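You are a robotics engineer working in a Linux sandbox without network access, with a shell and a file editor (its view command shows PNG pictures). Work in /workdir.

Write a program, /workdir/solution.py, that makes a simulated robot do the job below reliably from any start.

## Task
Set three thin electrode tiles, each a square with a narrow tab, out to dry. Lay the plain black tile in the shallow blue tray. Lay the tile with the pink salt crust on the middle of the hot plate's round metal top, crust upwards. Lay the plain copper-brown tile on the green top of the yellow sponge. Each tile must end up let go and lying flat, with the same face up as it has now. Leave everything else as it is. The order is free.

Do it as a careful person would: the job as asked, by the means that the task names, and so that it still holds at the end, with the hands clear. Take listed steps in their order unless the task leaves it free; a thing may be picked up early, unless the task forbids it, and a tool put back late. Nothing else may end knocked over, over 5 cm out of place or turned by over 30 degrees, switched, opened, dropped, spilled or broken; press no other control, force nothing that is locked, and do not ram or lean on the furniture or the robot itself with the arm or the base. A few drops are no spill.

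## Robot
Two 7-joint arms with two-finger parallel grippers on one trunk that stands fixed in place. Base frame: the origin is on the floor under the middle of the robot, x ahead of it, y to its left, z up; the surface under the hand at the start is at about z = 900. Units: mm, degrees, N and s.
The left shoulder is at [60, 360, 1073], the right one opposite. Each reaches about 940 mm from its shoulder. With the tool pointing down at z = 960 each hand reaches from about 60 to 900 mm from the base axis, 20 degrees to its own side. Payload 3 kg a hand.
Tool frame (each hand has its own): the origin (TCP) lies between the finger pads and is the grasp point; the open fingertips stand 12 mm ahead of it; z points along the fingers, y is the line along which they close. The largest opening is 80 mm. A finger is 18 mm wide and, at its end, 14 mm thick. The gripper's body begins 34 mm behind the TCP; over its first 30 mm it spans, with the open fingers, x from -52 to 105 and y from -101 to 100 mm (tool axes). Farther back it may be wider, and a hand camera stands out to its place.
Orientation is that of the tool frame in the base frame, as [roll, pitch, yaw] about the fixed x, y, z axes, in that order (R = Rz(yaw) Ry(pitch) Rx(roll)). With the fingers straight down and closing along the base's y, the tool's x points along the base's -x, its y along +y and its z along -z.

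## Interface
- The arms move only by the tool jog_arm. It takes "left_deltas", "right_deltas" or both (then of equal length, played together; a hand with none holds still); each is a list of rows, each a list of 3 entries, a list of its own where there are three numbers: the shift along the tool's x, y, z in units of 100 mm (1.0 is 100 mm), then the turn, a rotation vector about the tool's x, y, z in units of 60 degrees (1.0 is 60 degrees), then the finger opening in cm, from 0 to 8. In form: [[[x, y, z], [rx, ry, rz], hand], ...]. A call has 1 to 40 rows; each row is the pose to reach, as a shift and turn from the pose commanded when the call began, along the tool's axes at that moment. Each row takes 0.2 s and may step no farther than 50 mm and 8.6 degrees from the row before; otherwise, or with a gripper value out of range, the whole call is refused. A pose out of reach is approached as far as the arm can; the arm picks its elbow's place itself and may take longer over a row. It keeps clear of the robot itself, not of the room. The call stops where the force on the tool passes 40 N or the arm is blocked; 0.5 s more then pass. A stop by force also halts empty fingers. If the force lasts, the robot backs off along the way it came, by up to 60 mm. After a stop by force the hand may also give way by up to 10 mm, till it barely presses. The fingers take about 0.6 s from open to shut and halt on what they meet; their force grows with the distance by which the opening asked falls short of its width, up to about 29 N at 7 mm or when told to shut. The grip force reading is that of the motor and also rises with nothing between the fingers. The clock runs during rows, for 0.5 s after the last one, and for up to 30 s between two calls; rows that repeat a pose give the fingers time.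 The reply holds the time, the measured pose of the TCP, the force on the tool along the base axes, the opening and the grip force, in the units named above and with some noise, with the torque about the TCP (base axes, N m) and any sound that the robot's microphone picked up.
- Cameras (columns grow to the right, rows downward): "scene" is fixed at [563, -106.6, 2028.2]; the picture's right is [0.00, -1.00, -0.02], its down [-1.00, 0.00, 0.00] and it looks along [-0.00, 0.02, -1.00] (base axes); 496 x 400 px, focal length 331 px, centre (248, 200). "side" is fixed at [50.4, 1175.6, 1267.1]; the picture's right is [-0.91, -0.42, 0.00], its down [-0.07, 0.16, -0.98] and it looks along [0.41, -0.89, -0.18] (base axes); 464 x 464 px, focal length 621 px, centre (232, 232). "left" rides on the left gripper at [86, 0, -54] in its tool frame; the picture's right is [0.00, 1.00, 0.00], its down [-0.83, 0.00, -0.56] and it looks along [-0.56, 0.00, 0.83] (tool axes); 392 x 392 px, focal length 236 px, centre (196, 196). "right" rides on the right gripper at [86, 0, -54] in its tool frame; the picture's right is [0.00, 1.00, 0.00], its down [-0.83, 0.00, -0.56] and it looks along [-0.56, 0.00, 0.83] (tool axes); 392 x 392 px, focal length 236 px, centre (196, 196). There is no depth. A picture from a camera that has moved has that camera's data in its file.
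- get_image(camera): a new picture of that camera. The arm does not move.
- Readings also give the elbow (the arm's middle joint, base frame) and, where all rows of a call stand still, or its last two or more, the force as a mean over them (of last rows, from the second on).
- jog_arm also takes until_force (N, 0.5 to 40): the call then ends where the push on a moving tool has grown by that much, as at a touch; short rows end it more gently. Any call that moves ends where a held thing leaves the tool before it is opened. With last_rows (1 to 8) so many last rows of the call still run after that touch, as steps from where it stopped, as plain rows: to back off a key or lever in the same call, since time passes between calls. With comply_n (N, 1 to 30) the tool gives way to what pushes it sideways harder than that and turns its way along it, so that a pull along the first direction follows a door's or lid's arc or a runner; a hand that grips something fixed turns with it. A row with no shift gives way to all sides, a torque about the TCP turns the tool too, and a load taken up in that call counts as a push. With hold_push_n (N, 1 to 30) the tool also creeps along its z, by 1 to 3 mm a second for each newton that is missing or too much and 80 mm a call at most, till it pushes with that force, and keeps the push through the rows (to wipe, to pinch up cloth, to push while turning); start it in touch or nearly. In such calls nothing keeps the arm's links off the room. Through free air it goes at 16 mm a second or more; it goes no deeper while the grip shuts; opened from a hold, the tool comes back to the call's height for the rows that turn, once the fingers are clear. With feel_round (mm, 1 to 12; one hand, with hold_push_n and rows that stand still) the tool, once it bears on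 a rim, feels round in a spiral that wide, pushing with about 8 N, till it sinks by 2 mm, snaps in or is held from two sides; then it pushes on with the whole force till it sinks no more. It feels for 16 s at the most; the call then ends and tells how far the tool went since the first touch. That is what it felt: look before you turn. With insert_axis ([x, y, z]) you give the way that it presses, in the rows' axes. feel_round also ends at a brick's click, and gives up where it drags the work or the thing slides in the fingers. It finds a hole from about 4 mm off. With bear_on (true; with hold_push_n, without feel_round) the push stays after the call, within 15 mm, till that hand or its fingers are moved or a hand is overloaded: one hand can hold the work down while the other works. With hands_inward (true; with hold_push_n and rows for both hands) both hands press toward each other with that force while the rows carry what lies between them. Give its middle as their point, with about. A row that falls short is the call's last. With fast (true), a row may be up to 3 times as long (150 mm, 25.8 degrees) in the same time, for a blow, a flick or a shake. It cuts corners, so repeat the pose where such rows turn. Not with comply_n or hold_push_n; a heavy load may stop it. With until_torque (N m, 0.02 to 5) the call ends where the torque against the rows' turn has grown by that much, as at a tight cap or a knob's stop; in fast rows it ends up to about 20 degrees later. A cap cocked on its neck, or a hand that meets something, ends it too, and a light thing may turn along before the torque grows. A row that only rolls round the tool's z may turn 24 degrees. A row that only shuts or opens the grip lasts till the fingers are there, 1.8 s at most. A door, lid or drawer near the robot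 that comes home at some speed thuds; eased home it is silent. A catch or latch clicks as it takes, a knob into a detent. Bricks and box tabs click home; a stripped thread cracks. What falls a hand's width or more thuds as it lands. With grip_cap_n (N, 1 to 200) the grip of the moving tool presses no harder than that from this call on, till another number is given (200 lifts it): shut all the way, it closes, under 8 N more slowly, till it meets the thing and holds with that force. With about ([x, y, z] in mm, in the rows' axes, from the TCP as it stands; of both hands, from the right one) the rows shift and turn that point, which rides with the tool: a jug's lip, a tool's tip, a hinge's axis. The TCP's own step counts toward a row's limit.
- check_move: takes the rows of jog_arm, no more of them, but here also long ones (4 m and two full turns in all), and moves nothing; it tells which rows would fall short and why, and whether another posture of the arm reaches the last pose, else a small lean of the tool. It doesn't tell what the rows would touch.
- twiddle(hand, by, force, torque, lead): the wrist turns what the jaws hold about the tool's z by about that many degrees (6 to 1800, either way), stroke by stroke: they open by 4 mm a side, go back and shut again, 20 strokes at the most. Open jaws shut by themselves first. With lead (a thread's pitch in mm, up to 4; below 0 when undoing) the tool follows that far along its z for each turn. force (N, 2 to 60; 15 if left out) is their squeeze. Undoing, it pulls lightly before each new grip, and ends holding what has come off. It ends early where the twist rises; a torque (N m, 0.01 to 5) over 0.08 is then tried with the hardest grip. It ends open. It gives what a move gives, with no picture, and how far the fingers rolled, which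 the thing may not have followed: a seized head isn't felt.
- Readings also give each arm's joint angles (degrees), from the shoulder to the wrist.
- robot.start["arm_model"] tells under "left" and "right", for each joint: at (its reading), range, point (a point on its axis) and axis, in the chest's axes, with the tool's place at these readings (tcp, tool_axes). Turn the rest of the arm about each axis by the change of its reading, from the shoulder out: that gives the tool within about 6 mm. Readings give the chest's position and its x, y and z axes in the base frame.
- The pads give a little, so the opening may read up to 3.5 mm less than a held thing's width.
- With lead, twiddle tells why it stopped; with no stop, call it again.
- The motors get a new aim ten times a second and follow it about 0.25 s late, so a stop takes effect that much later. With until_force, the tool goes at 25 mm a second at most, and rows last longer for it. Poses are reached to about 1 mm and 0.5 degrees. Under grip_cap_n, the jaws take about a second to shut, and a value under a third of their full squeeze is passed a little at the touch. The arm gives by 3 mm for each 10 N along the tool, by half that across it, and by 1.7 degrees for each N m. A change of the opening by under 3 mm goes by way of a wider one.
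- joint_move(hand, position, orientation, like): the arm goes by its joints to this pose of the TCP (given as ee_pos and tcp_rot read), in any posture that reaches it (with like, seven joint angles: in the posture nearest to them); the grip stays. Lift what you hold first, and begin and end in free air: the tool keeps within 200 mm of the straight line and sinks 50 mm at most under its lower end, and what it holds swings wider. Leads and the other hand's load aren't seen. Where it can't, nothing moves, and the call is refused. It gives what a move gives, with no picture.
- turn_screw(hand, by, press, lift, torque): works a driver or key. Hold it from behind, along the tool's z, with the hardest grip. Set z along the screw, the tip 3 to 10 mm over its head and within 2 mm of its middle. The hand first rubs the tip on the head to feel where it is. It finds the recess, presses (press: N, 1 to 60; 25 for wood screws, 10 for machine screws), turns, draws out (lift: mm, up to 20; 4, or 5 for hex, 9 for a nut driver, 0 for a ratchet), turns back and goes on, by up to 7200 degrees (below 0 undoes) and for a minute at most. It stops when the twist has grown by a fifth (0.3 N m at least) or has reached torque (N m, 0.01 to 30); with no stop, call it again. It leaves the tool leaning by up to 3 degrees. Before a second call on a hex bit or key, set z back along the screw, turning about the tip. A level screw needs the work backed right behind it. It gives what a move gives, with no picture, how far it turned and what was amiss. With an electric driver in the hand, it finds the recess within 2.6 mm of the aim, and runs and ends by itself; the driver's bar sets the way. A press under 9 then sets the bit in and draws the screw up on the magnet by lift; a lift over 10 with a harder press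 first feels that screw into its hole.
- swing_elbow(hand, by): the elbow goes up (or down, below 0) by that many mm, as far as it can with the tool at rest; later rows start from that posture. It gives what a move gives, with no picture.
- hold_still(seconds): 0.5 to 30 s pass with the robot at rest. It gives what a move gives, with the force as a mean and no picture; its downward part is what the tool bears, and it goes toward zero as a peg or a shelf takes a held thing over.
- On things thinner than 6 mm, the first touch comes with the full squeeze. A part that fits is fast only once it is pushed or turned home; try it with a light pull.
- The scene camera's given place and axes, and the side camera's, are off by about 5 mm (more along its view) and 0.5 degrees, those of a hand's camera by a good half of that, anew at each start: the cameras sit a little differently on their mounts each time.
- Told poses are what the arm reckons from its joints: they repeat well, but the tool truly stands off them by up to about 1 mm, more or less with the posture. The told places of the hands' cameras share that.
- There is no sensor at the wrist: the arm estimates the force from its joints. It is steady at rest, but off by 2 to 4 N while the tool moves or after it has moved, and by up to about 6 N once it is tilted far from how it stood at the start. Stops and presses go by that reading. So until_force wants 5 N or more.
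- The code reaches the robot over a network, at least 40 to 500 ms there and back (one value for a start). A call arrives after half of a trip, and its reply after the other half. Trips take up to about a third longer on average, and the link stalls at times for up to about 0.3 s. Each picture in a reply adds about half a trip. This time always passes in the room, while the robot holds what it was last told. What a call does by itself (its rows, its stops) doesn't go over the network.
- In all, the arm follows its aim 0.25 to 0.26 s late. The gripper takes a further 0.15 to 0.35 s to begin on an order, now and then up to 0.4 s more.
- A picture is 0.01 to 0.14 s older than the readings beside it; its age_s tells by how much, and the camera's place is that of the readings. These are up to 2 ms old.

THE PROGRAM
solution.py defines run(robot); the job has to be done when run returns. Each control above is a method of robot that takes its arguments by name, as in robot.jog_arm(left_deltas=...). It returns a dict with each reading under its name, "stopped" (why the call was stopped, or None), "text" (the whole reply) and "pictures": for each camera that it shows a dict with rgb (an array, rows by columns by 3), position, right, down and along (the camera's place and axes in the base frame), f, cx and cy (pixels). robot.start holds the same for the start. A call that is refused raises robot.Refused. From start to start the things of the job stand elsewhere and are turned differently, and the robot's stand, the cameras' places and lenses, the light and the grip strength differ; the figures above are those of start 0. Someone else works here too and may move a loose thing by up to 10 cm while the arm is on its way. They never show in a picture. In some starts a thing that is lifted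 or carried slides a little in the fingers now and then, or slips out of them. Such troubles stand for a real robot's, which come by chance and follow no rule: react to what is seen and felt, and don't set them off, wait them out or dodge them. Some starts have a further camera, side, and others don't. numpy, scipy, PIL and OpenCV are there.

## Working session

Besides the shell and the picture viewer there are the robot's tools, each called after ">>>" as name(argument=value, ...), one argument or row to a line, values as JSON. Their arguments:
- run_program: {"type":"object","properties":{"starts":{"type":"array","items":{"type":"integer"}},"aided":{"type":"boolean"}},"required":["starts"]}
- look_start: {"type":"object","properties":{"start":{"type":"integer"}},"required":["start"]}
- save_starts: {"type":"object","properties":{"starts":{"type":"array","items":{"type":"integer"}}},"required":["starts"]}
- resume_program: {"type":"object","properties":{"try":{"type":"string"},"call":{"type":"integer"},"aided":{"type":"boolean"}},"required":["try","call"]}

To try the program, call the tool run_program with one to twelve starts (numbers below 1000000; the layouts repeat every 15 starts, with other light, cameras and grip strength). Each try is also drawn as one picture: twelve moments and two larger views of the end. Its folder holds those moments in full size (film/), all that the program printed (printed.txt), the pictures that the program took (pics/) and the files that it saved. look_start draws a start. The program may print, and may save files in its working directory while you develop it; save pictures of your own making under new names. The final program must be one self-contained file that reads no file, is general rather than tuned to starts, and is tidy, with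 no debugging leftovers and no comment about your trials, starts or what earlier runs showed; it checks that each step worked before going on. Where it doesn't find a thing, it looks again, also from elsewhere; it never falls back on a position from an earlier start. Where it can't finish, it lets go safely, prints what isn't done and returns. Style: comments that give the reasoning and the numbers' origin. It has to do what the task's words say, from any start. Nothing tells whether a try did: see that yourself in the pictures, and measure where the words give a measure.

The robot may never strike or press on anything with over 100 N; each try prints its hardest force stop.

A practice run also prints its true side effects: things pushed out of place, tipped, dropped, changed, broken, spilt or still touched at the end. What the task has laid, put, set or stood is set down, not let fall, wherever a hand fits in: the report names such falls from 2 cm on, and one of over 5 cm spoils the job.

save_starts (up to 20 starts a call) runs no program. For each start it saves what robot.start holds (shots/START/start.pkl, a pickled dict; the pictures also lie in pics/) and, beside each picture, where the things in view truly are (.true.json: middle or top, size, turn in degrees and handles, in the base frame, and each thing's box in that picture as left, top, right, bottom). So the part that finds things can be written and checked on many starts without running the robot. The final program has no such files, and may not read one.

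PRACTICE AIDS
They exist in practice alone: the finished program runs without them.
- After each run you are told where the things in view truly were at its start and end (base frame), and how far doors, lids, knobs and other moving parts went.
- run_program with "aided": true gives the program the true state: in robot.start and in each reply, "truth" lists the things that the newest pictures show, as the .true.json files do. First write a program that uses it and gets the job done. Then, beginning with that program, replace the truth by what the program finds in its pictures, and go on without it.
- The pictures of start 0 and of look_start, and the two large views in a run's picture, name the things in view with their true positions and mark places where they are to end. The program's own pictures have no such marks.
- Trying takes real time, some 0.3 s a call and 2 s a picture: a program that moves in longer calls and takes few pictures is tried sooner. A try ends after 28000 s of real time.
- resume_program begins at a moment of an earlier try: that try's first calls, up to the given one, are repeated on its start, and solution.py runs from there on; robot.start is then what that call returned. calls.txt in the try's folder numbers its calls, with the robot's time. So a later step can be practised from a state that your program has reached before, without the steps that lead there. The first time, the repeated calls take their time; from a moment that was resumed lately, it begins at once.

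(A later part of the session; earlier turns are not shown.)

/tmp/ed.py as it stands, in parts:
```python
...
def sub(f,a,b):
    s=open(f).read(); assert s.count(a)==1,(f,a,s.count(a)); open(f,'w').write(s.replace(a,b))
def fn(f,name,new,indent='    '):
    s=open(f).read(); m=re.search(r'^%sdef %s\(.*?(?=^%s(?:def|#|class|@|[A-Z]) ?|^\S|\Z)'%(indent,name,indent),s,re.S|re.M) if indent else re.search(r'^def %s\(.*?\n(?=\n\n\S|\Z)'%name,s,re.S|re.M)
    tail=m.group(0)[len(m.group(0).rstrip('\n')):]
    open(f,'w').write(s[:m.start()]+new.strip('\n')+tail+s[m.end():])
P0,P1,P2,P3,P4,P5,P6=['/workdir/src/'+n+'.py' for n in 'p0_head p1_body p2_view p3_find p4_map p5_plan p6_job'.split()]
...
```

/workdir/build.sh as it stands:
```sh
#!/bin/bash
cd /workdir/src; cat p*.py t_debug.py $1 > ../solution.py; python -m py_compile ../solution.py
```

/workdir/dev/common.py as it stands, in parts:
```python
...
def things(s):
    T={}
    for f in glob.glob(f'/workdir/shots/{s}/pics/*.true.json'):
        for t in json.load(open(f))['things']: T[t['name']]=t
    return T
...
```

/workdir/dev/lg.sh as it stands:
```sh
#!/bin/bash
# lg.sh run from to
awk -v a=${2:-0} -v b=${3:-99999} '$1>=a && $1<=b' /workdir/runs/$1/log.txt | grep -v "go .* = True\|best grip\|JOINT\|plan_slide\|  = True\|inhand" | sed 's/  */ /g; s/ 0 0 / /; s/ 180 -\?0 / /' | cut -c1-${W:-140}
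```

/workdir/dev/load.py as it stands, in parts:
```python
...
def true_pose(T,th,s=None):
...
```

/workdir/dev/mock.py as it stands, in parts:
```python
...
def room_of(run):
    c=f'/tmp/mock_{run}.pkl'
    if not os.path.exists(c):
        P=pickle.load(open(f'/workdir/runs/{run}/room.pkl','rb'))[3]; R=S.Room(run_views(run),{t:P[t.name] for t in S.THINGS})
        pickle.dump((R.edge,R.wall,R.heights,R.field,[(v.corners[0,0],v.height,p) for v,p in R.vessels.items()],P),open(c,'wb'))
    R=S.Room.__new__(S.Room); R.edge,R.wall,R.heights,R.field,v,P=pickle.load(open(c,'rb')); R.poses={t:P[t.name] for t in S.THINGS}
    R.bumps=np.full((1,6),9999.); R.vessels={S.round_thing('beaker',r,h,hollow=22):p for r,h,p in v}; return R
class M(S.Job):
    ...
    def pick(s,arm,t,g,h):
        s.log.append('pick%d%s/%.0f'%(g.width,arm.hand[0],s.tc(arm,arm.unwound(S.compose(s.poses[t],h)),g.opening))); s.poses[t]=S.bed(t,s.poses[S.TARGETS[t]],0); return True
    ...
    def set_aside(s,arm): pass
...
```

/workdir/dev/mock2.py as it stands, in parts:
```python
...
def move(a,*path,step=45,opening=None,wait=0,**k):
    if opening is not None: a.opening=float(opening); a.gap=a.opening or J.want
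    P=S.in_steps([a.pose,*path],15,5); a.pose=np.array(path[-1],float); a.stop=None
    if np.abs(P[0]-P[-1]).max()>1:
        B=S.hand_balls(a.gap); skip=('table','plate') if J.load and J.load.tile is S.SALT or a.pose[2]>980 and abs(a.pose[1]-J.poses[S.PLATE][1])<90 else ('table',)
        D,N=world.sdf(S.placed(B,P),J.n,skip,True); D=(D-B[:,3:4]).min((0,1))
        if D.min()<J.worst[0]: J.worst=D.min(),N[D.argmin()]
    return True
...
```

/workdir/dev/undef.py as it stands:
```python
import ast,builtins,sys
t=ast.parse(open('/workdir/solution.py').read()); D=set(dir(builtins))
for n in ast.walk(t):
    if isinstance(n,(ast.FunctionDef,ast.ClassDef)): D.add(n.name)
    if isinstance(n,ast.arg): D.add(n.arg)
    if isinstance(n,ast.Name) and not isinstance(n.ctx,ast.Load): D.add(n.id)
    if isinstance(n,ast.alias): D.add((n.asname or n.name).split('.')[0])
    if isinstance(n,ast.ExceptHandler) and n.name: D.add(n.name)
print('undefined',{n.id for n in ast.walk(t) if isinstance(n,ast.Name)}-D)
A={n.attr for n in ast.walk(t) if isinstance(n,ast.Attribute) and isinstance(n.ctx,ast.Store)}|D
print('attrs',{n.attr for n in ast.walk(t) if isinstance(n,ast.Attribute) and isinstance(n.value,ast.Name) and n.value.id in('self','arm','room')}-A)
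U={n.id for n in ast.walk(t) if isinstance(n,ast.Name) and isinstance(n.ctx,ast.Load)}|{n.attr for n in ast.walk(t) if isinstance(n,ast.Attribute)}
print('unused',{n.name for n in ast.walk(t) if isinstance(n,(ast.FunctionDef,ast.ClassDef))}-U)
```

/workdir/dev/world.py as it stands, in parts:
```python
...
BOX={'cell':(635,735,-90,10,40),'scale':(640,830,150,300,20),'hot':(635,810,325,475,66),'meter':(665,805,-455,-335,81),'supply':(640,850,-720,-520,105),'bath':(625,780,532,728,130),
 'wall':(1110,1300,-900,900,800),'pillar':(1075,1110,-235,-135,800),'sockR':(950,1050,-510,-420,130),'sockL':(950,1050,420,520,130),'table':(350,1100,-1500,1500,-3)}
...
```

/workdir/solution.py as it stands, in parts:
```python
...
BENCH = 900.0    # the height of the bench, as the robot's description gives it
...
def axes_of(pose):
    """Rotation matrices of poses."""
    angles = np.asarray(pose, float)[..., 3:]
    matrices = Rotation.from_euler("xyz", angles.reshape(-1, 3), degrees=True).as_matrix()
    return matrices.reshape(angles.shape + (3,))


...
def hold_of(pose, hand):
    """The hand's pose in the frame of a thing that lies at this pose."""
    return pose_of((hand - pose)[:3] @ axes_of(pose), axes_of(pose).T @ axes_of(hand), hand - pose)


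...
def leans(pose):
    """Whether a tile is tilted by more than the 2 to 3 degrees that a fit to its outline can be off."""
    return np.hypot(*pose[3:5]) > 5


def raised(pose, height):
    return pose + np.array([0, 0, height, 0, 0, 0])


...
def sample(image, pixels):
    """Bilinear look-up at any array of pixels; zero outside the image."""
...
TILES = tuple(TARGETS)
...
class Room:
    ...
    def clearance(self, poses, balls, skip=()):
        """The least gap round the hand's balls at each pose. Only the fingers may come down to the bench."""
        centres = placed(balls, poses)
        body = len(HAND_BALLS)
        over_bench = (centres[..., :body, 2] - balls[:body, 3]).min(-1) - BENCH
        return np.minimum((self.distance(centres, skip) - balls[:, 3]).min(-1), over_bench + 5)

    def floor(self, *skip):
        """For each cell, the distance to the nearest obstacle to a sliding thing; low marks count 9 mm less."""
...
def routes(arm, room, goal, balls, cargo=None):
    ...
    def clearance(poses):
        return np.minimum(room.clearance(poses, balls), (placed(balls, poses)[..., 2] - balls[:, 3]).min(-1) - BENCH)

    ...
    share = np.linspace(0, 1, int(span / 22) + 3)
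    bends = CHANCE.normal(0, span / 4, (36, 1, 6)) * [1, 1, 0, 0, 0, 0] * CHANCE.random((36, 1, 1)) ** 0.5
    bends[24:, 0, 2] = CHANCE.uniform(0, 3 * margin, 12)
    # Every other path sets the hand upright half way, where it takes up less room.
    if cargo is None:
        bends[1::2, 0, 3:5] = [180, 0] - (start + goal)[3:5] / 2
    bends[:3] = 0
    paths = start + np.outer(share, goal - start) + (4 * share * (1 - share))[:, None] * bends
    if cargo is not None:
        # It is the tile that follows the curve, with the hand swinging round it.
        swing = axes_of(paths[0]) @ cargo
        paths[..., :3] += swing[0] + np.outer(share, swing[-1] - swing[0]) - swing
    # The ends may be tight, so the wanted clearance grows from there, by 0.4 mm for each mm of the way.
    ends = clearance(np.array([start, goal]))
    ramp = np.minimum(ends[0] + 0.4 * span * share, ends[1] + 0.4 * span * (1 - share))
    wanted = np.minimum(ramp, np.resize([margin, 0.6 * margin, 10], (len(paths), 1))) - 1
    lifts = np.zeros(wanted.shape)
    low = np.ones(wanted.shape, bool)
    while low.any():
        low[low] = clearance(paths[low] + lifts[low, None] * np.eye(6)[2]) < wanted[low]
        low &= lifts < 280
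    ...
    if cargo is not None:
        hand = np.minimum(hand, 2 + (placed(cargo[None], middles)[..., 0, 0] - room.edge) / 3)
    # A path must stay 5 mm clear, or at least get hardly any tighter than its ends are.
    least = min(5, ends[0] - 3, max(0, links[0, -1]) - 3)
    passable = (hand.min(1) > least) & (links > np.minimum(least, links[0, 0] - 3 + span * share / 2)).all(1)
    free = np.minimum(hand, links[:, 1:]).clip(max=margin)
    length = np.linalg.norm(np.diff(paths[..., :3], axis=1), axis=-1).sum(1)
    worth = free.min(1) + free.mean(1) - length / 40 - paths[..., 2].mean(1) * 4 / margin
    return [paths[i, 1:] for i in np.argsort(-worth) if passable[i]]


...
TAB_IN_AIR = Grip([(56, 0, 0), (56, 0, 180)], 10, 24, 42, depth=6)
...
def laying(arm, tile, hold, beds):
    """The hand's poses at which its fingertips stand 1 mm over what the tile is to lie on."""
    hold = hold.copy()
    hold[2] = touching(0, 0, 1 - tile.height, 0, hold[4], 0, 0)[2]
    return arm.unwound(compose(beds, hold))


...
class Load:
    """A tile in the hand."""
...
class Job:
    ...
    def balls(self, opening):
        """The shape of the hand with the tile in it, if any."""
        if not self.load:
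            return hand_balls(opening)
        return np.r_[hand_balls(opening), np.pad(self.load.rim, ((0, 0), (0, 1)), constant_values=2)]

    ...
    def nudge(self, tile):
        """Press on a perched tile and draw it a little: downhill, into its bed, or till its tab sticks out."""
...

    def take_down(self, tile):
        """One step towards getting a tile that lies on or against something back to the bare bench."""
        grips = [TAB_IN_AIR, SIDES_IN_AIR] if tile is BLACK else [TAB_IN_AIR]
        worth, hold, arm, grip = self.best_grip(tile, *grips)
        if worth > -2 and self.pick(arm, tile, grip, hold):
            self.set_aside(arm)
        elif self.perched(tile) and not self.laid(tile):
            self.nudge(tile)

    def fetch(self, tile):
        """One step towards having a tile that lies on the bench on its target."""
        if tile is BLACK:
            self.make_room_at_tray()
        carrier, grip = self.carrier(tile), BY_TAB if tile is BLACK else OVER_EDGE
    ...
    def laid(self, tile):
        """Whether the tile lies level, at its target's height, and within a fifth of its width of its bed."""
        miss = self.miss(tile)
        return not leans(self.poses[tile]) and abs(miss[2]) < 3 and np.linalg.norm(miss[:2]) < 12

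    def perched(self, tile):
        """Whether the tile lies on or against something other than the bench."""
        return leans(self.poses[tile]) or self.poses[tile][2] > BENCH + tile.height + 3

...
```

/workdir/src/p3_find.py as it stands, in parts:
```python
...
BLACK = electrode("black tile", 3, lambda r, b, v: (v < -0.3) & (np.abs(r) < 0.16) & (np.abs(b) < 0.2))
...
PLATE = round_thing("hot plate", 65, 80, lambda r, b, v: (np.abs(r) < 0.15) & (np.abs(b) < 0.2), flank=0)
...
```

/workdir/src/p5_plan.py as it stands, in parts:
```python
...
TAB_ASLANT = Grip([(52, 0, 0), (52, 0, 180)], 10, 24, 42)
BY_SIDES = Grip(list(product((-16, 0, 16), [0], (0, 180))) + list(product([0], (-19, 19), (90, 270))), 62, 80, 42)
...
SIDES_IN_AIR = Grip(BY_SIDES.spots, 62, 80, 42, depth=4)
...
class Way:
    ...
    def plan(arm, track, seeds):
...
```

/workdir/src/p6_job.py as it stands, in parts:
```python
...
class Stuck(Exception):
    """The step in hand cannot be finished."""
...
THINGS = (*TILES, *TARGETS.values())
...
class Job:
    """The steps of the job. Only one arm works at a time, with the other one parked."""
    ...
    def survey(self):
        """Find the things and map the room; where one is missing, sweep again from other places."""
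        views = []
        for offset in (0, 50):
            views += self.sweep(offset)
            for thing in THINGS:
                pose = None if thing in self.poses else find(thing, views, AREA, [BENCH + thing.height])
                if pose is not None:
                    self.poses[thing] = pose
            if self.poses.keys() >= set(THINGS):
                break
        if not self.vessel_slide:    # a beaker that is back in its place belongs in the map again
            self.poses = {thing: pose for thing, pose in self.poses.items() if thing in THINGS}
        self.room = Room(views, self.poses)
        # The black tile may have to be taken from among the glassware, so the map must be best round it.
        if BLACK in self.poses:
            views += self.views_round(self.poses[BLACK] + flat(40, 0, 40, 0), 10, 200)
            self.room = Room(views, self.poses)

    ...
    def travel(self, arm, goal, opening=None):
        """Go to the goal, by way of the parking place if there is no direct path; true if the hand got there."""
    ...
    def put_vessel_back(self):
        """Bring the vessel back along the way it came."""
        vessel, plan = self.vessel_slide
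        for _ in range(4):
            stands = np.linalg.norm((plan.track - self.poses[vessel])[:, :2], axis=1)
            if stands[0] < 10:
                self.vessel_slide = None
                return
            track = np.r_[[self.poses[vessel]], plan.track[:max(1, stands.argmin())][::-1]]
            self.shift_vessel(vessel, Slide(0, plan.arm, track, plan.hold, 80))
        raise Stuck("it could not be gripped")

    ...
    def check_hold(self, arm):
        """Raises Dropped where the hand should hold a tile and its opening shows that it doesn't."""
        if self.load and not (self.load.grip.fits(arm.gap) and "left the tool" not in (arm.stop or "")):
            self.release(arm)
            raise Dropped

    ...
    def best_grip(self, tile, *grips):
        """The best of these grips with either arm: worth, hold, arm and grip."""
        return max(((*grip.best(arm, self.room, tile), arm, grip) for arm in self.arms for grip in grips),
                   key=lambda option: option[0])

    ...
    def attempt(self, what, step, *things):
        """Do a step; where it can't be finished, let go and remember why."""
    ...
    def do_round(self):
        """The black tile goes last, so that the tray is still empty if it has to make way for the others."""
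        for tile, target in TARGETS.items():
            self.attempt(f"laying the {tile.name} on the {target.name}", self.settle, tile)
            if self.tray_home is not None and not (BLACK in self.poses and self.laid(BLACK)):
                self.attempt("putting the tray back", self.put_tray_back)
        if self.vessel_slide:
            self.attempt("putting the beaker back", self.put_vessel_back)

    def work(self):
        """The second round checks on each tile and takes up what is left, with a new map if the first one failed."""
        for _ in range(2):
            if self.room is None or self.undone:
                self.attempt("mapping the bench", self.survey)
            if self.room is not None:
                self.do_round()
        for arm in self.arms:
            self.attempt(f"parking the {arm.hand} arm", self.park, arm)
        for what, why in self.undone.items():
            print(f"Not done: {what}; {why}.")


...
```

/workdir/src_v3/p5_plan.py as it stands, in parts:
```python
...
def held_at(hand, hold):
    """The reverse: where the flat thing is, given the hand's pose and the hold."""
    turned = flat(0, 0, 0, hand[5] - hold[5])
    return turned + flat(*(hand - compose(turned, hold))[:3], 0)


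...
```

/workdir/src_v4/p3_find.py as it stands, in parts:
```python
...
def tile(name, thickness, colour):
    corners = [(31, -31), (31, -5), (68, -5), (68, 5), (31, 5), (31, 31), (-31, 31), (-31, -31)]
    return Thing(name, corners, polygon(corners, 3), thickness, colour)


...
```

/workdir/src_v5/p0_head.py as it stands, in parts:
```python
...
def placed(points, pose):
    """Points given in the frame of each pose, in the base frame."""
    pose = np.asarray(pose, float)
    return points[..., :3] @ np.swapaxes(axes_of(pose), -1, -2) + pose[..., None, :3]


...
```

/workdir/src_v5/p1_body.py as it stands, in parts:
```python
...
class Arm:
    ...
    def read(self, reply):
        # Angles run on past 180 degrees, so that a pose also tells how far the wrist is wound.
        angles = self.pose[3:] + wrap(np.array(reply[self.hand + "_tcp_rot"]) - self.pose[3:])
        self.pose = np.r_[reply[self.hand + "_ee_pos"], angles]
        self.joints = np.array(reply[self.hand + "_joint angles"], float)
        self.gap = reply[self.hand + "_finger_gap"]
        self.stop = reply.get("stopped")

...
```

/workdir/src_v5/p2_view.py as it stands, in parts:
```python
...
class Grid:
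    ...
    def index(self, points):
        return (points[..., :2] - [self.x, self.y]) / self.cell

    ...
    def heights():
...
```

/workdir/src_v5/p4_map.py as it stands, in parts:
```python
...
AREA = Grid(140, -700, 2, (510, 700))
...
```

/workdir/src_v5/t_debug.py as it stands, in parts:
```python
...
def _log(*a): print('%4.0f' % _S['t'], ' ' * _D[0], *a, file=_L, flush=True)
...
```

```bash
cd /workdir; cat > /tmp/e1.py <<'E'
exec(open('/tmp/ed.py').read())
sub(P6,'''        if not self.vessel_slide:    # a beaker that is back in its place belongs in the map again
            self.poses = {thing: pose for thing, pose in self.poses.items() if thing in THINGS}
''','')
sub(P6,'''            if stands[0] < 10:
                self.vessel_slide = None
                return
''','''            if stands[0] < 10:
                return
''')
sub(P6,'''        vessel, plan = self.vessel_slide
        for _ in range(4):
''','''        vessel, plan = self.vessel_slide
        rim = placed(BLACK.outline, self.poses[BLACK])[:, :2]
        if cKDTree(rim).query(plan.track[:, :2])[0].min() < np.max(vessel.corners) - 3:
            raise Stuck("the black tile lies in its way")
        for _ in range(4):
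''')
sub(P6,'''                self.attempt("putting the tray back", self.put_tray_back)
        if self.vessel_slide:
            self.attempt("putting the beaker back", self.put_vessel_back)
''','''                self.attempt("putting the tray back", self.put_tray_back)
''')
sub(P6,'''                self.do_round()
        for arm in self.arms:
''','''                self.do_round()
        if self.vessel_slide:
            self.attempt("putting the beaker back", self.put_vessel_back)
        for arm in self.arms:
''')
E
python /tmp/e1.py; ./build.sh; cat > dev/t_cell.py <<'E'
from mock import *
R=room_of('029_start13'); j=M(R,13)
for pose in ([656,-37,929,0,0,229],[670,-40,929,0,0,200],[685,-40,929,0,0,260],[690,-30,929,0,0,229]):
    R.poses[S.BLACK]=np.array(pose,float)
    print(pose,[(n,'%.0f'%j.best_grip(S.BLACK,getattr(S,n))[0]) for n in 'TAB_IN_AIR SIDES_IN_AIR TAB_ASLANT BY_SIDES'.split()])
i=S.AREA.index(np.array([600,-110.])).astype(int); print(R.heights[i[0]:i[0]+70:4,i[1]:i[1]+70:4])
E
cd dev; python t_cell.py; grep -n "outline" ../src/p0_head.py ../src/p3_find.py | head
```

```text
[656, -37, 929, 0, 0, 229] [('TAB_IN_AIR', '-23'), ('SIDES_IN_AIR', '-5'), ('TAB_ASLANT', '-18'), ('BY_SIDES', '-3')]
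[670, -40, 929, 0, 0, 200] [('TAB_IN_AIR', '-24'), ('SIDES_IN_AIR', '-7'), ('TAB_ASLANT', '-18'), ('BY_SIDES', '-7')]
[685, -40, 929, 0, 0, 260] [('TAB_IN_AIR', '-7'), ('SIDES_IN_AIR', '2'), ('TAB_ASLANT', '-4'), ('BY_SIDES', '2')]
[690, -30, 929, 0, 0, 229] [('TAB_IN_AIR', '-24'), ('SIDES_IN_AIR', '-5'), ('TAB_ASLANT', '-18'), ('BY_SIDES', '-3')]
[[ 0.  0.  0.  0. 39. 45. 45. 45. 45. 45. 45. 45. 48. 48. 48. 48.  0.  0.]
 [ 0.  0.  0. 30. 45. 45. 45. 45. 45. 45. 45. 45. 45. 45. 30. 27.  0.  0.]
 [ 0.  0. 21. 45. 45. 45. 45. 45. 45. 45. 45. 45. 45. 45.  0. 27.  0.  0.]
 [ 0.  0. 21. 45. 45. 45. 45. 45. 45. 45. 45. 45. 45. 45. 27. 27.  0. 24.]
 [ 0.  0. 21. 45. 45. 45. 45. 45. 45. 45. 45. 45. 45. 45.  0. 27. 12. 21.]
 [ 0.  0. 24. 45. 45. 45. 45. 45. 45. 45. 45. 45. 45. 45.  0. 27.  0.  0.]
 [ 0.  0. 24. 27. 45. 45. 45. 45. 45. 45. 45. 45. 45. 45. 27. 27.  0.  0.]
 [ 0.  0.  0. 27. 45. 45. 45. 45. 45. 45. 45. 45. 45. 27. 30. 27.  0.  0.]
 [ 0.  0.  0. 30. 27. 45. 45. 45. 45. 45. 45. 45. 30. 27. 27. 27.  0.  0.]
 [ 0.  0.  0. 42. 39. 27. 30. 45. 45. 45. 45. 30. 33. 42.  0. 24.  0.  0.]
 [ 0.  0.  0.  0. 39. 30. 30.  0.  0.  0.  0. 27. 27.  0. 39.  3.  0.  0.]
 [ 0.  0.  0.  0.  0.  0.  0. 15. 18.  0.  0.  0.  0.  0.  0.  0. 18.  0.]
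 [ 0.  3.  0.  0.  0.  0.  0.  0.  0.  0. 15. 15. 15. 12. 15. 12.  9.  3.]
 [ 0.  0.  0.  0.  0.  0. 15. 18. 15. 15. 15. 12.  0.  0.  0.  0.  0.  0.]
 [ 0.  0.  0.  0.  0.  0.  0.  0.  0.  0.  0.  0.  0.  0.  0.  0.  0.  0.]
 [ 0.  0.  0.  0.  0.  0.  0.  0.  0.  0.  0.  0.  0.  0.  0.  0.  0.  0.]
 [ 0.  0.  0.  0.  0.  0.  0.  0.  0.  0.  0.  0.  0.  0.  0.  0.  0.  0.]
 [ 0.  0.  0.  0.  0.  0.  0.  0.  0.  0.  0.  0.  0.  0.  0.  0.  0.  0.]]
../src/p0_head.py:89:    """Whether a tile is tilted by more than the 2 to 3 degrees that a fit to its outline can be off."""
../src/p3_find.py:24:    outline: np.ndarray    # points and outward normals along the plain parts of its top's edge
../src/p3_find.py:46:# it is the outline that tells a thing from others of its colour. Bare copper also mirrors the lamps, and then is
../src/p3_find.py:105:    """The best match of the thing's outline and colour in a level plane: its score and pose.
../src/p3_find.py:117:    # No outline reaches farther than 72 mm from its origin.
../src/p3_find.py:129:        points, normals = (thing.outline[:, ::2] + 1j * thing.outline[:, 1::2]).T * np.exp(1j * np.radians(yaw))
../src/p3_find.py:143:    """Edges within reach of the outline: its points and normals there, their rays, and how many points show."""
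../src/p3_find.py:144:    points, normals = thing.outline[:, :2], thing.outline[:, 2:]
../src/p3_find.py:164:    """Fit the free entries of the pose to the edges; gives it and the share of the outline met within 1 mm."""
../src/p3_find.py:190:    A thing in plain sight scores 0.5 or more, and nearly all of its outline is met; clutter seldom gets half of
```

```bash
cd /workdir; cat > /tmp/e2.py <<'E'
exec(open('/tmp/ed.py').read())
fn(P6,'take_down','''
    def take_down(self, tile):
        """One step towards getting a tile that lies on or against something back to the bare bench."""
        grips = [TAB_IN_AIR, SIDES_IN_AIR] if tile is BLACK else [TAB_IN_AIR]
        worth, hold, arm, grip = self.best_grip(tile, *grips)
        # A nudge may drag along what the tile lies on. The black tile can do without one where it lies level on top
        # of something: the grip's depth and the map's allowances count against it by up to 8 mm, so it is felt for.
        on_top = tile is BLACK and not leans(self.poses[tile]) and self.poses[tile][2] > BENCH + 20 and worth > -8
        if (worth > -2 or on_top) and self.pick(arm, tile, grip, hold):
            self.set_aside(arm)
        elif not on_top and self.perched(tile) and not self.laid(tile):
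            self.nudge(tile)
''')
sub(P5,'''    return [paths[i, 1:] for i in np.argsort(-worth) if passable[i]]''','''    if cargo is not None:
        # A tile is easiest to fetch again from the bare bench, so going over a thing is worth a detour as long again.
        below = sample(room.floor(*TILES), AREA.index(placed(cargo[None], paths)[..., 0, :])[..., ::-1])
        worth -= (below < 25).mean(1) * length / 30
    return [paths[i, 1:] for i in np.argsort(-worth) if passable[i]]''')
E
cp solution.py /tmp/sol_before.py; python /tmp/e2.py; ./build.sh; cat > dev/t_route.py <<'E'
from mock import *
import importlib.util
sp=importlib.util.spec_from_file_location('old','/tmp/sol_before.py'); O=importlib.util.module_from_spec(sp); sys.modules['old']=O; sp.loader.exec_module(O)
R=room_of('029_start13'); j=M(R,13); arm=j.arms[1]; tile=S.BLACK
pose=np.array([799,9,903,0,0,256.]); hand=np.array([780,13,915,180,-27,346.]); hold=S.hold_of(pose,hand)
rim=S.placed(tile.outline[::4]*[1,1,0,0],pose); j.load=S.Load(arm,tile,S.BY_SIDES,hold,(rim-hand[:3])@S.axes_of(hand))
cargo=-hold[:3]@S.axes_of(hold); fl=R.floor(*S.TILES)
for spot in ([440,-100,903,0,0,250],[440,-200,903,0,0,300],[520,-60,903,0,0,280]):
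  goal=S.raised(S.laying(arm,tile,hold,np.array(spot,float)),15); arm.pose=S.raised(hand,16)
  for name,f in (('old',O.routes),('new',S.routes)):
    out=[]
    for k in range(4):
        t=time.time(); p=f(arm,R,goal,j.balls(60),cargo)
        if not p: out.append('none'); continue
        p=p[0]; c=S.placed(cargo[None],p)[:,0]; L=np.linalg.norm(np.diff(p[:,:3],axis=0),axis=1).sum()
        out.append('L%.0f over%.0f z%.0f clr%.0f %.1fs'%(L,(S.sample(fl,S.AREA.index(c)[:,::-1])<25).mean()*L,c[:,2].max()-900,R.clearance(p[2:-2],j.balls(60)).min(),time.time()-t))
    print(spot[:2],name,out)
E
cd dev; python t_route.py
```

```text
[440, -100] old ['L381 over160 z67 clr15 0.2s', 'L403 over170 z67 clr15 0.2s', 'L384 over121 z67 clr15 0.1s', 'L388 over184 z67 clr15 0.1s']
[440, -100] new ['L393 over124 z67 clr17 0.2s', 'L403 over170 z67 clr15 0.2s', 'L384 over121 z67 clr15 0.2s', 'L378 over159 z67 clr15 0.2s']
[440, -200] old ['L441 over147 z61 clr9 0.2s', 'L480 over160 z67 clr15 0.2s', 'L460 over153 z65 clr15 0.2s', 'L470 over179 z61 clr11 0.2s']
[440, -200] new ['L441 over147 z61 clr9 0.2s', 'L480 over160 z67 clr15 0.2s', 'L460 over153 z65 clr15 0.2s', 'L509 over121 z61 clr11 0.2s']
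[520, -60] old ['L313 over188 z61 clr15 0.1s', 'L304 over182 z61 clr15 0.1s', 'L315 over189 z61 clr15 0.1s', 'L302 over161 z67 clr15 0.1s']
[520, -60] new ['L313 over188 z61 clr15 0.2s', 'L304 over182 z61 clr15 0.2s', 'L315 over189 z61 clr15 0.2s', 'L302 over161 z67 clr15 0.2s']
```

```bash
cd /workdir; cat > /tmp/e3.py <<'E'
exec(open('/tmp/ed.py').read())
sub(P5,'''    if cargo is not None:
        # A tile is easiest to fetch again from the bare bench, so going over a thing is worth a detour as long again.
        below = sample(room.floor(*TILES), AREA.index(placed(cargo[None], paths)[..., 0, :])[..., ::-1])
        worth -= (below < 25).mean(1) * length / 30
''','')
E
python /tmp/e3.py; diff src/p5_plan.py src_v5/p5_plan.py | head -30
cat > src/t_cell.py <<'E'

# forced drop of the black tile on the spare cell; only the black tile is worked on
def _round(self): self.attempt('black', self.settle, BLACK); self.tray_home is None or self.attempt('tray', self.put_tray_back)
Job.do_round = _round
_done = []
def _drop(orig):
    def g(self, arm):
        if not _done:
            _done.append(1); t = _S['truth'].get('spare cell'); c = np.array(t['centre'][:2] if t else [self.room.edge + 330, -40.])
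            now = held_at(arm.pose, self.load.hold); c = c + np.random.default_rng().uniform(-22, 22, 2)
            _log('FORCED DROP', c, bool(t))
            self.travel(arm, arm.pose + np.r_[c - now[:2], BENCH + 62 - now[2], 0, 0, 0])
            arm.move(arm.pose, opening=self.load.grip.opening, wait=3); self.check_hold(arm)
        return orig(self, arm)
    return g
Job.set_aside = _drop(Job.set_aside); Job.lay = _drop(Job.lay)
E
grep -o '"name": "[^"]*"' shots/13/*/*scene*.true.json shots/13/*scene*.true.json 2>/dev/null | awk -F'"' '{print $4}' | sort -u | tr '\n' ','; python - <<'E'
import sys; sys.path.insert(0,'/workdir/dev')
import world; print({k:v for k,v in world.BOX.items() if 'cell' in k})
E
grep -n "def off" -A4 dev/*.py | head
```

```text
159c159
< TURNS = {TRAY: np.arange(0, 360, 180), SPONGE: np.arange(0, 360, 15), PLATE: np.arange(0, 360, 15)}
---
> TURNS = {TRAY: np.arange(0, 360, 180), SPONGE: np.arange(0, 360, 90), PLATE: np.arange(0, 360, 15)}
bench scale,bench scale tare button,copper electrode,graphite electrode,heat knob,hot plate,parts tray,red buffer jar,red screw cap,salt-crusted titanium electrode,sample jar,sponge,thumb nut,white screw cap,yellow buffer jar,yellow screw cap,{'cell': (635, 735, -90, 10, 40)}
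dev/common.py:3:def off(s): return np.array([*OFF[s%15],0.])
dev/common.py-4-def start(s): return pickle.load(open(f'/workdir/shots/{s}/start.pkl','rb'))
dev/common.py-5-def things(s):
dev/common.py-6-    T={}
dev/common.py-7-    for f in glob.glob(f'/workdir/shots/{s}/pics/*.true.json'):
```

```bash
cd /workdir/dev; python - <<'E'
from mock import *
for s in (0,3,7,13,9):
    T=things(s); print(s, true_pose(T,S.PLATE,s)[:2]-off(s)[:2], off(s))
E
```

```text
0 [730. 400.] [0. 0. 0.]
3 [730. 400.] [ 0. 50.  0.]
7 [730. 400.] [-50.  50.   0.]
13 [730. 400.] [-50.   0.   0.]
9 [730. 400.] [-100.   50.    0.]
```

```bash
cd /workdir; python - <<'E'
s=open('src/t_cell.py').read()
s=s.replace("t = _S['truth'].get('spare cell'); c = np.array(t['centre'][:2] if t else [self.room.edge + 330, -40.])","t = None; c = self.poses[PLATE][:2] + [-45, -440]")
open('src/t_cell.py','w').write(s)
E
./build.sh t_cell.py; python dev/undef.py
```

```text
undefined set()
attrs set()
unused {'__getattr__'}
```

>>> run_program(
  starts=[13,3,7,9],
  aided=true,
)

```text
start 13: the program ran to its end; ended at 493 s after 250 calls; force stops 0; side effects: none; picture: runs/030_start13/film.png
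truly, at the start (base frame, mm): graphite electrode middle [796.0, -10.0, 901.0], turned -14.0 degrees; parts tray middle [496.0, 54.0, 911.0], turned -167.0 degrees; salt-crusted titanium electrode middle [627.0, 87.0, 900.0], turned -98.0 degrees; hot plate top [680.0, 400.0, 980.0], turned -90.0 degrees; copper electrode middle [517.0, -200.0, 900.0], turned -157.0 degrees; sponge middle [523.0, -425.0, 916.0]; yellow screw cap middle [605.0, -175.0, 971.0], turned -90.0 degrees; red screw cap middle [600.0, -250.0, 971.0], turned -90.0 degrees; white screw cap middle [590.0, -308.0, 971.0], turned -90.0 degrees; bench scale tare button middle [611.0, 176.0, 919.0], slid to -0.0 (shut 0.0, open 2.0); yellow buffer jar middle [605.0, -175.0, 937.0], turned -90.0 degrees; red buffer jar middle [600.0, -250.0, 937.0], turned -90.0 degrees; heat knob middle [576.0, 360.0, 932.0], turned to 0.0 degrees (shut 0.0, open 270.0); thumb nut middle [595.0, -80.0, 933.0], turned -90.0 degrees; sample jar middle [590.0, -308.0, 937.0], turned -90.0 degrees; bench scale middle [685.0, 225.0, 909.0], turned -90.0 degrees
truly, at the end (base frame, mm): graphite electrode middle [496.0, 52.0, 905.0], turned -77.0 degrees; parts tray middle [497.0, 54.0, 911.0], turned -167.0 degrees; salt-crusted titanium electrode middle [628.0, 88.0, 900.0], turned -98.0 degrees; hot plate top [680.0, 400.0, 980.0], turned -90.0 degrees; copper electrode middle [517.0, -200.0, 900.0], turned -157.0 degrees; sponge middle [523.0, -425.0, 916.0]; green test lead middle [536.0, -767.0, 1095.0]; tube clamp lever middle [374.0, -885.0, 1010.0], turned to -0.0 degrees (shut 0.0, open 70.0); flow cell middle [400.0, -997.0, 1143.0], turned -90.0 degrees; pump speed knob middle [438.0, -966.0, 1041.0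], turned to 135.0 degrees (shut 0.0, open 270.0); green banana plug middle [627.0, -602.0, 1025.0], turned -90.0 degrees
truly, parts that move: bench scale tare button slides from 0 (shut) to 2 (open) mm: -0 at the start, -0 to -0 on the way, -0 at the end; heat knob turns from 0 (shut) to 270 (open) degrees: 0 at the start, 0 to 0 on the way, 0 at the end; bath time knob turns from 0 (shut) to 270 (open) degrees: 0 at the start, 0 to 0 on the way, 0 at the end; bath start key slides from 0 (shut) to 2 (open) mm: -0 at the start, -0 to -0 on the way, -0 at the end; current knob turns from 0 (shut) to 270 (open) degrees: 0 at the start, 0 to 0 on the way, 0 at the end; calibration key slides from 0 (shut) to 2 (open) mm: -0 at the start, -0 to -0 on the way, -0 at the end; meter power key slides from 0 (shut) to 2 (open) mm: -0 at the start, -0 to -0 on the way, -0 at the end; supply power switch turns from -12 (shut) to 12 (open) degrees: -12 at the start, -12 to -12 on the way, -12 at the end

start 3: the program ran to its end; ended at 418 s after 228 calls; force stops 0; side effects: none; picture: runs/030_start3/film.png
truly, at the start (base frame, mm): graphite electrode middle [799.0, -18.0, 901.0], turned -173.0 degrees; parts tray middle [433.0, 187.0, 911.0], turned 11.0 degrees; salt-crusted titanium electrode middle [677.0, 138.0, 900.0], turned -98.0 degrees; hot plate top [730.0, 450.0, 980.0], turned -90.0 degrees; copper electrode middle [563.0, -85.0, 900.0], turned -39.0 degrees; sponge middle [479.0, -435.0, 916.0]; white screw cap middle [640.0, -258.0, 971.0], turned -90.0 degrees; red screw cap middle [650.0, -200.0, 971.0], turned -90.0 degrees; meter probe middle [735.0, -274.0, 985.0], turned -90.0 degrees; sample jar middle [640.0, -258.0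, 937.0], turned -90.0 degrees; yellow screw cap middle [655.0, -125.0, 971.0], turned -90.0 degrees; red buffer jar middle [650.0, -200.0, 937.0], turned -90.0 degrees; bench scale tare button middle [661.0, 226.0, 919.0], slid to -0.0 (shut 0.0, open 2.0); meter power key middle [695.0, -325.0, 934.0], slid to -0.0 (shut 0.0, open 2.0); yellow buffer jar middle [655.0, -125.0, 937.0], turned -90.0 degrees; heat knob middle [626.0, 410.0, 932.0], turned to 0.0 degrees (shut 0.0, open 270.0)
truly, at the end (base frame, mm): graphite electrode middle [434.0, 186.0, 905.0], turned 102.0 degrees; parts tray middle [433.0, 187.0, 911.0], turned 11.0 degrees; salt-crusted titanium electrode middle [677.0, 138.0, 900.0], turned -98.0 degrees; hot plate top [730.0, 450.0, 980.0], turned -90.0 degrees; copper electrode middle [563.0, -85.0, 900.0], turned -39.0 degrees; sponge middle [479.0, -435.0, 916.0]; tube clamp lever middle [424.0, -835.0, 1010.0], turned to -0.0 degrees (shut 0.0, open 70.0); green test lead middle [586.0, -717.0, 1095.0]; flow cell middle [451.0, -947.0, 1143.0], turned -90.0 degrees; pump track shoe middle [434.0, -895.0, 995.0], slid to -0.0 (shut 0.0, open 6.0); pump speed knob middle [488.0, -916.0, 1041.0], turned to 135.0 degrees (shut 0.0, open 270.0); pump rotor middle [437.0, -894.0, 962.0], turned to 0.0 degrees (shut 0.0, open 360.0)
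truly, parts that move: bench scale tare button slides from 0 (shut) to 2 (open) mm: -0 at the start, -0 to -0 on the way, -0 at the end; meter power key slides from 0 (shut) to 2 (open) mm: -0 at the start, -0 to -0 on the way, -0 at the end; heat knob turns from 0 (shut) to 270 (open) degrees: 0 at the start, 0 to 0 on the way, 0 at the end; bath time knob turns from 0 (shut) to 270 (open) degrees: 0 at the start, 0 to 0 on the way, 0 at the end; bath start key slides from 0 (shut) to 2 (open) mm: -0 at the start, -0 to -0 on the way, -0 at the end; supply power switch turns from -12 (shut) to 12 (open) degrees: -12 at the start, -12 to -12 on the way, -12 at the end; output key slides from 0 (shut) to 2 (open) mm: -0 at the start, -0 to -0 on the way, -0 at the end; current knob turns from 0 (shut) to 270 (open) degrees: 0 at the start, 0 to 0 on the way, 0 at the end

start 7: the program ran to its end; ended at 2779 s after 1488 calls; force stops 1, the hardest at 41 N; side effects: spare cell was pushed out of place; parts tray was pushed out of place; picture: runs/030_start7/film.png
truly, at the start (base frame, mm): graphite electrode middle [697.0, -127.0, 901.0], turned 152.0 degrees; parts tray middle [366.0, 57.0, 911.0], turned 47.0 degrees; salt-crusted titanium electrode middle [627.0, 137.0, 900.0], turned -98.0 degrees; hot plate top [680.0, 450.0, 980.0], turned -90.0 degrees; copper electrode middle [502.0, 6.0, 900.0], turned -108.0 degrees; sponge middle [400.0, -427.0, 916.0]; meter probe middle [685.0, -274.0, 985.0], turned -90.0 degrees; white screw cap middle [590.0, -258.0, 971.0], turned -90.0 degrees; red screw cap middle [600.0, -200.0, 971.0], turned -90.0 degrees; yellow screw cap middle [605.0, -125.0, 971.0], turned -90.0 degrees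; sample jar middle [590.0, -258.0, 937.0], turned -90.0 degrees; red buffer jar middle [600.0, -200.0, 937.0], turned -90.0 degrees; meter power key middle [645.0, -325.0, 934.0], slid to -0.0 (shut 0.0, open 2.0); acidity meter middle [685.0, -330.0, 940.0], turned -90.0 degrees; heat knob middle [576.0, 410.0, 932.0], turned to 0.0 degrees (shut 0.0, open 270.0); calibration key middle [645.0, -375.0, 934.0], slid to -0.0 (shut 0.0, open 2.0)
truly, at the end (base frame, mm): graphite electrode middle [392.0, 308.0, 934.0], turned 45.0 degrees; parts tray middle [384.0, 385.0, 911.0], turned 15.0 degrees; salt-crusted titanium electrode middle [627.0, 137.0, 900.0], turned -98.0 degrees; hot plate top [680.0, 450.0, 980.0], turned -90.0 degrees; copper electrode middle [502.0, 6.0, 900.0], turned -108.0 degrees; sponge middle [400.0, -427.0, 916.0]; green test lead middle [536.0, -717.0, 1095.0]; tube clamp lever middle [374.0, -835.0, 1010.0], turned to -0.0 degrees (shut 0.0, open 70.0); flow cell middle [400.0, -947.0, 1143.0], turned -90.0 degrees; pump track shoe middle [384.0, -895.0, 995.0], slid to -0.0 (shut 0.0, open 6.0); pump speed knob middle [438.0, -916.0, 1041.0], turned to 135.0 degrees (shut 0.0, open 270.0); pump rotor middle [387.0, -894.0, 962.0], turned to 0.0 degrees (shut 0.0, open 360.0); peristaltic pump middle [464.0, -870.0, 982.0], turned -73.0 degrees
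truly, parts that move: meter power key slides from 0 (shut) to 2 (open) mm: -0 at the start, -0 to -0 on the way, -0 at the end; heat knob turns from 0 (shut) to 270 (open) degrees: 0 at the start, 0 to 0 on the way, 0 at the end; calibration key slides from 0 (shut) to 2 (open) mm: -0 at the start, -0 to -0 on the way, -0 at the end; bench scale tare button slides from 0 (shut) to 2 (open) mm: -0 at the start, -0 to -0 on the way, -0 at the end; bath time knob turns from 0 (shut) to 270 (open) degrees: 0 at the start, 0 to 0 on the way, 0 at the end; bath start key slides from 0 (shut) to 2 (open) mm: -0 at the start, -0 to -0 on the way, -0 at the end; supply power switch turns from -12 (shut) to 12 (open) degrees: -12 at the start, -12 to -12 on the way, -12 at the end; counter zero key slides from 0 (shut) to 2 (open) mm: -0 at the start, -0 to -0 on the way, -0 at the end
Not done: black; the black tile is not to be seen.

start 9: the program ran to its end; ended at 534 s after 266 calls; force stops 0; side effects: none; picture: runs/030_start9/film.png
truly, at the start (base frame, mm): graphite electrode middle [695.0, -11.0, 901.0], turned -10.0 degrees; parts tray middle [446.0, 93.0, 911.0], turned -74.0 degrees; salt-crusted titanium electrode middle [577.0, 137.0, 900.0], turned -98.0 degrees; hot plate top [630.0, 450.0, 980.0], turned -90.0 degrees; copper electrode middle [352.0, -150.0, 900.0], turned 107.0 degrees; sponge middle [455.0, -452.0, 916.0]; red screw cap middle [550.0, -200.0, 971.0], turned -90.0 degrees; yellow screw cap middle [555.0, -125.0, 971.0], turned -90.0 degrees; meter probe middle [635.0, -274.0, 985.0], turned -90.0 degrees; white screw cap middle [540.0, -258.0, 971.0], turned -90.0 degrees; red buffer jar middle [550.0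, -200.0, 937.0], turned -90.0 degrees; yellow buffer jar middle [555.0, -125.0, 937.0], turned -90.0 degrees; sample jar middle [540.0, -258.0, 937.0], turned -90.0 degrees; dial middle [750.0, -195.0, 948.0], turned to 0.0 degrees (shut 0.0, open 355.0); thumb nut middle [625.0, -30.0, 933.0], turned -90.0 degrees; thumb nut middle [545.0, -30.0, 933.0], turned -90.0 degrees
truly, at the end (base frame, mm): graphite electrode middle [443.0, 94.0, 905.0], turned -163.0 degrees; parts tray middle [446.0, 93.0, 911.0], turned -74.0 degrees; salt-crusted titanium electrode middle [577.0, 137.0, 900.0], turned -98.0 degrees; hot plate top [630.0, 450.0, 980.0], turned -90.0 degrees; copper electrode middle [352.0, -150.0, 900.0], turned 107.0 degrees; sponge middle [455.0, -452.0, 916.0]; green test lead middle [486.0, -717.0, 1095.0]; green crocodile clip middle [388.0, -904.0, 1187.0], turned -90.0 degrees; tube clamp lever middle [324.0, -835.0, 1010.0], turned to -0.0 degrees (shut 0.0, open 70.0); flow cell middle [350.0, -947.0, 1143.0], turned -90.0 degrees; pump speed knob middle [388.0, -916.0, 1041.0], turned to 135.0 degrees (shut 0.0, open 270.0); peristaltic pump middle [414.0, -870.0, 982.0], turned -73.0 degrees; green banana plug middle [577.0, -552.0, 1025.0], turned -90.0 degrees; yellow test lead middle [539.0, -877.0, 1087.0]; counter zero key middle [550.0, -592.0, 983.0], slid to -0.0 (shut 0.0, open 2.0); yellow banana plug middle [595.0, -590.0, 1025.0], turned -90.0 degrees
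truly, parts that move: dial turns from 0 (shut) to 355 (open) degrees: 0 at the start, 0 to 0 on the way, 0 at the end; bench scale tare button slides from 0 (shut) to 2 (open) mm: -0 at the start, -0 to -0 on the way, -0 at the end; heat knob turns from 0 (shut) to 270 (open) degrees: 0 at the start, 0 to 0 on the way, 0 at the end; bath time knob turns from 0 (shut) to 270 (open) degrees: 0 at the start, 0 to 0 on the way, 0 at the end; bath start key slides from 0 (shut) to 2 (open) mm: -0 at the start, -0 to -0 on the way, -0 at the end; current knob turns from 0 (shut) to 270 (open) degrees: 0 at the start, 0 to 0 on the way, 0 at the end; calibration key slides from 0 (shut) to 2 (open) mm: -0 at the start, -0 to -0 on the way, -0 at the end; meter power key slides from 0 (shut) to 2 (open) mm: -0 at the start, -0 to -0 on the way, -0 at the end
```

```bash
cd /workdir; for s in 13 3 9; do echo == $s; W=110 dev/lg.sh 030_start$s | sed -n '/FORCED/,$p' | grep "FORCED\|pick\|nudge\|lower\|set_aside\|STOP" | head -9; done; echo == 7;  W=130 dev/lg.sh 030_start7 | sed -n '/FORCED/,$p' | grep "FORCED\|pick\|nudge\|lower\|set_aside\|STOP\|find_askew\|slide\|tray\|room" | head -90
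```

```text
== 13
 242 FORCED DROP [638. -26.] False
 244 STOP stopped in row 8 (left hand): the held thing left the tool; the commanded pose is now the 
 284 pick r black grip62/0 [0 -19 10 180 -10 90]
 296 lower r [762 -5 913 180 -10 347] 4 = 0.12 touch
 302 set_aside r
 307 STOP stopped in row 13 (right hand): the held thing left the tool; the commanded pose is now th
 344 pick l black grip62/0 [-0 0 11 180 18 180]
 383 lower l [694 83 914 180 18 459] 4 = 1.28 touch
 389 set_aside l
== 3
 237 FORCED DROP [703.5 30.7] False
 294 pick l black grip10/6 [56 -0 5 180 -14 0]
 311 lower l [694 85 946 161 -18 102] 0 = 0.71 None
 317 set_aside l
 328 lower l [573 83 915 180 -14 22] = 0.10 None
 343 pick l black grip10/0 [52 -0 9 0]
 358 lower l [568 82 912 22] 4 = 0.70 touch
 373 lower l [466 193 917 12] = 0.77 None
== 9
 330 FORCED DROP [591.8 1.3] False
 386 pick r black grip10/6 [56 -0 4 180 -6 0]
 414 lower r [580 -53 939 195 -6 259] 0 = 0.25 None
 419 set_aside r
 428 lower r [386 -24 914 180 -6 343] = 0.36 None
 462 pick l black grip10/0 [52 -0 9 0]
 471 lower l [382 -22 912 343] 4 = 0.00 touch
 490 lower l [435 127 917 107] = 0.35 None
== 7
 285 FORCED DROP [637.7 -8.5] False
 305 find_askew black [557 -88] [717 72] None = (0.81357837,[639 -8 933 0 -9 62]) err 0.8 -0.4 -0.4 z935.0 tilt 9
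 334 find_askew black [487 -158] [787 142] None = (0.8676132,[639 -8 933 0 -9 61]) err 0.9 -0.4 -0.5 z935.0 tilt 9
 334 nudge black
 363 lower r [635 -17 944 180 -6 299] 8 = 2.57 touch
 400 find_askew black [559 -88] [719 72] [630 -29 933 58] = (0.9102104,[628 -32 933 0 -9 57]) err 2.0 -0.7 0.2 z935.0 tilt 9
 424 find_askew black [489 -158] [789 142] [628 -31 933 57] = (0.905283,[628 -32 933 0 -9 57]) err 1.8 -0.8 0.3 z935.0 tilt 9
 424 pick l black grip62/4 [-16 0 7 180 -17 180]
 440 lower l [619 -46 937 180 -8 237] 0 = 1.54 None
 446 set_aside l
 455 lower l [409 -109 915 180 -17 252] = 25.19 touch
 490 find_askew black [334 -175] [494 -15] None = (0.9669426,[418 -96 928 -0 -0 75]) err -0.1 -1.1 -0.1 z927.0 tilt 0
 490 pick r black grip62/4 [0 19 5 90]
 507 lower r [401 -91 933 165] 0 = 19.33 touch
 519 find_askew black [339 -176] [499 -16] [419 -96 928 75] = (1.1578912,[419 -96 928 0 0 75]) err 0.3 -1.2 -0.4 z927.0 tilt 0
 519 pick r black grip10/6 [56 0 3 180]
 529 lower r [433 -42 931 255] 0 = 21.23 touch
 550 find_askew black [338 -176] [498 -16] [418 -96 928 75] = (1.1780636,[418 -96 928 0 0 75]) err 0.1 -1.1 -0.4 z927.0 tilt 0
 550 pick l black grip62/4 [-0 -19 5 270]
 577 lower l [437 -99 933 345] 0 = 3.93 touch
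 583 set_aside l
 590 lower l [425 -110 913 -52] = 25.20 touch
 626 find_askew black [334 -176] [494 -16] None = (1.0468189,[413 -97 928 0 -0 39]) err 0.5 -0.9 0.6 z927.0 tilt 0
 626 pick r black grip10/6 [56 0 3 180]
 643 lower r [457 -63 931 219] 0 = 5.99 touch
 649 set_aside r
 652 STOP stopped in row 5 (right hand): the held thing left the tool; the commanded pose is now the
 667 find_askew black [315 -192] [475 -32] None = (0,None) False
 697 find_askew black [304 -262] [604 38] None = (1.017998,[397 -112 928 -0 -0 32]) err 0.4 -0.7 -0.1 z927.0 tilt 0
 697 pick r black grip10/6 [56 -0 3 0]
 719 lower r [444 -82 931 32] 0 = 6.19 touch
 725 set_aside r
 731 lower r [421 -59 913 417] = 24.90 touch
 750 find_askew black [309 -185] [469 -25] None = (0.9970775,[392 -104 928 57]) err -0.0 -1.0 0.0 z927.0 tilt 0
 750 pick l black grip10/6 [56 -0 3 0]
 779 lower l [422 -58 931 57] 0 = 6.19 touch
 785 set_aside l
 792 lower l [409 -39 913 94] = 25.00 touch
 820 find_askew black [334 -176] [494 -16] None = (0.9602381,[412 -95 928 -0 0 94]) err -0.3 -1.4 0.6 z927.0 tilt 0
 820 pick r black grip62/4 [-0 19 5 270]
 830 lower r [392 -95 933 363] 0 = 19.39 touch
 846 find_askew black [331 -174] [491 -14] [411 -95 928 94] = (1.0045513,[411 -95 928 0 0 94]) err -0.6 -1.2 0.5 z927.0 tilt 0
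 846 pick l black grip62/4 [-16 -0 5 0]
 872 lower l [414 -111 933 94] 0 = 4.19 touch
 878 set_aside l
 881 STOP stopped in row 5 (left hand): the held thing left the tool; the commanded pose is now the 
 913 find_askew black [322 -182] [482 -22] None = (0,None) False
 939 find_askew black [304 -252] [604 48] None = (1.0223222,[399 -101 928 -0 0 121]) err 0.0 -0.9 -0.3 z927.0 tilt 0
 939 pick l black grip62/4 [0 19 5 90]
 966 lower l [385 -110 933 211] 0 = 18.85 touch
 998 find_askew black [321 -180] [481 -20] [399 -101 928 121] = (1.0221803,[399 -101 928 0 0 121]) err 0.1 -1.3 -0.4 z927.0 tilt 0
 998 pick l black grip62/4 [-0 19 5 270]
1025 lower l [383 -110 933 391] 0 = 18.85 touch
1057 find_askew black [319 -180] [479 -20] [399 -101 928 121] = (1.1296761,[399 -101 928 0 0 121]) err 0.1 -1.1 -0.5 z927.0 tilt 0
1057 pick r black grip10/6 [56 -0 3 0]
1076 lower r [370 -53 931 120] 0 = 21.15 touch
1090 find_askew black [318 -181] [478 -21] [399 -101 928 120] = (1.1505784,[399 -101 928 0 0 120]) err -0.5 -0.8 0.3 z927.0 tilt 0
1090 pick l black grip10/6 [56 0 3 180]
1114 lower l [372 -51 931 300] 0 = 20.95 touch
1146 find_askew black [320 -179] [480 -19] [399 -101 928 120] = (1.0903382,[399 -101 928 0 0 120]) err -0.6 -0.7 0.3 z927.0 tilt 0
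1146 pick r black grip62/4 [-16 0 5 180]
1158 lower r [407 -114 933 300] 0 = 3.85 touch
1164 set_aside r
1171 lower r [426 -101 913 340] = 24.50 touch
1192 find_askew black [332 -174] [492 -14] None = (1.0837971,[411 -95 928 -0 -0 160]) err -0.1 -0.7 -0.0 z927.0 tilt 0
1192 pick r black grip10/6 [56 0 3 180]
1205 lower r [359 -76 931 340] 0 = 21.37 touch
1224 find_askew black [331 -175] [491 -15] [411 -95 928 160] = (1.1070057,[411 -95 928 0 0 160]) err -0.1 -0.8 0.0 z927.0 tilt 0
1224 pick l black grip10/6 [56 0 3 180]
1251 lower l [360 -75 931 340] 0 = 21.07 touch
1280 find_askew black [333 -174] [493 -14] [412 -95 928 160] = (1.2368037,[412 -95 928 0 0 160]) err 0.2 -1.1 -0.0 z927.0 tilt 0
1280 pick r black grip10/6 [56 -0 3 0]
1299 lower r [359 -77 931 160] 0 = 21.47 touch
1314 find_askew black [332 -176] [492 -16] [412 -95 928 160] = (1.2043688,[412 -95 928 0 0 160]) err 0.3 -1.1 0.1 z927.0 tilt 0
1314 pick l black grip62/4 [16 0 7 180 20 180]
1342 lower l [398 -88 936 180 20 340] 0 = 4.09 touch
1348 STOP stopped in row 3 (left hand): the held thing left the tool; the commanded pose is now the 
1382 find_askew black [333 -174] [493 -14] None = (0.9608793,[399 -104 928 -0 0 165]) err -0.6 -1.1 0.4 z927.0 tilt 0
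1499 room 306 1060 ['[879 498 993 0]28', '[908 18 974 0 0 0]27']
1556 room 304 1060 ['[908 18 974 0]27']
1556 pick r black grip10/6 [56 0 4 180 6 180]
1594 lower r [345 -89 932 180 6 345] 0 = 5.95 touch
1600 set_aside r
1603 STOP stopped in row 4 (right hand): the held thing left the tool; the commanded pose is now the
1626 find_askew black [316 -233] [476 -73] None = (0,None) False
1653 find_askew black [304 -303] [604 -3] None = (0.8997736,[391 -132 929 164]) err 0.1 -1.2 0.7 z927.0 tilt 0
1653 pick r black grip62/4 [-16 0 5 180]
1666 lower r [406 -136 934 344] 0 = 3.56 touch
1672 set_aside r
1680 lower r [400 -254 913 374] = 25.28 touch
```

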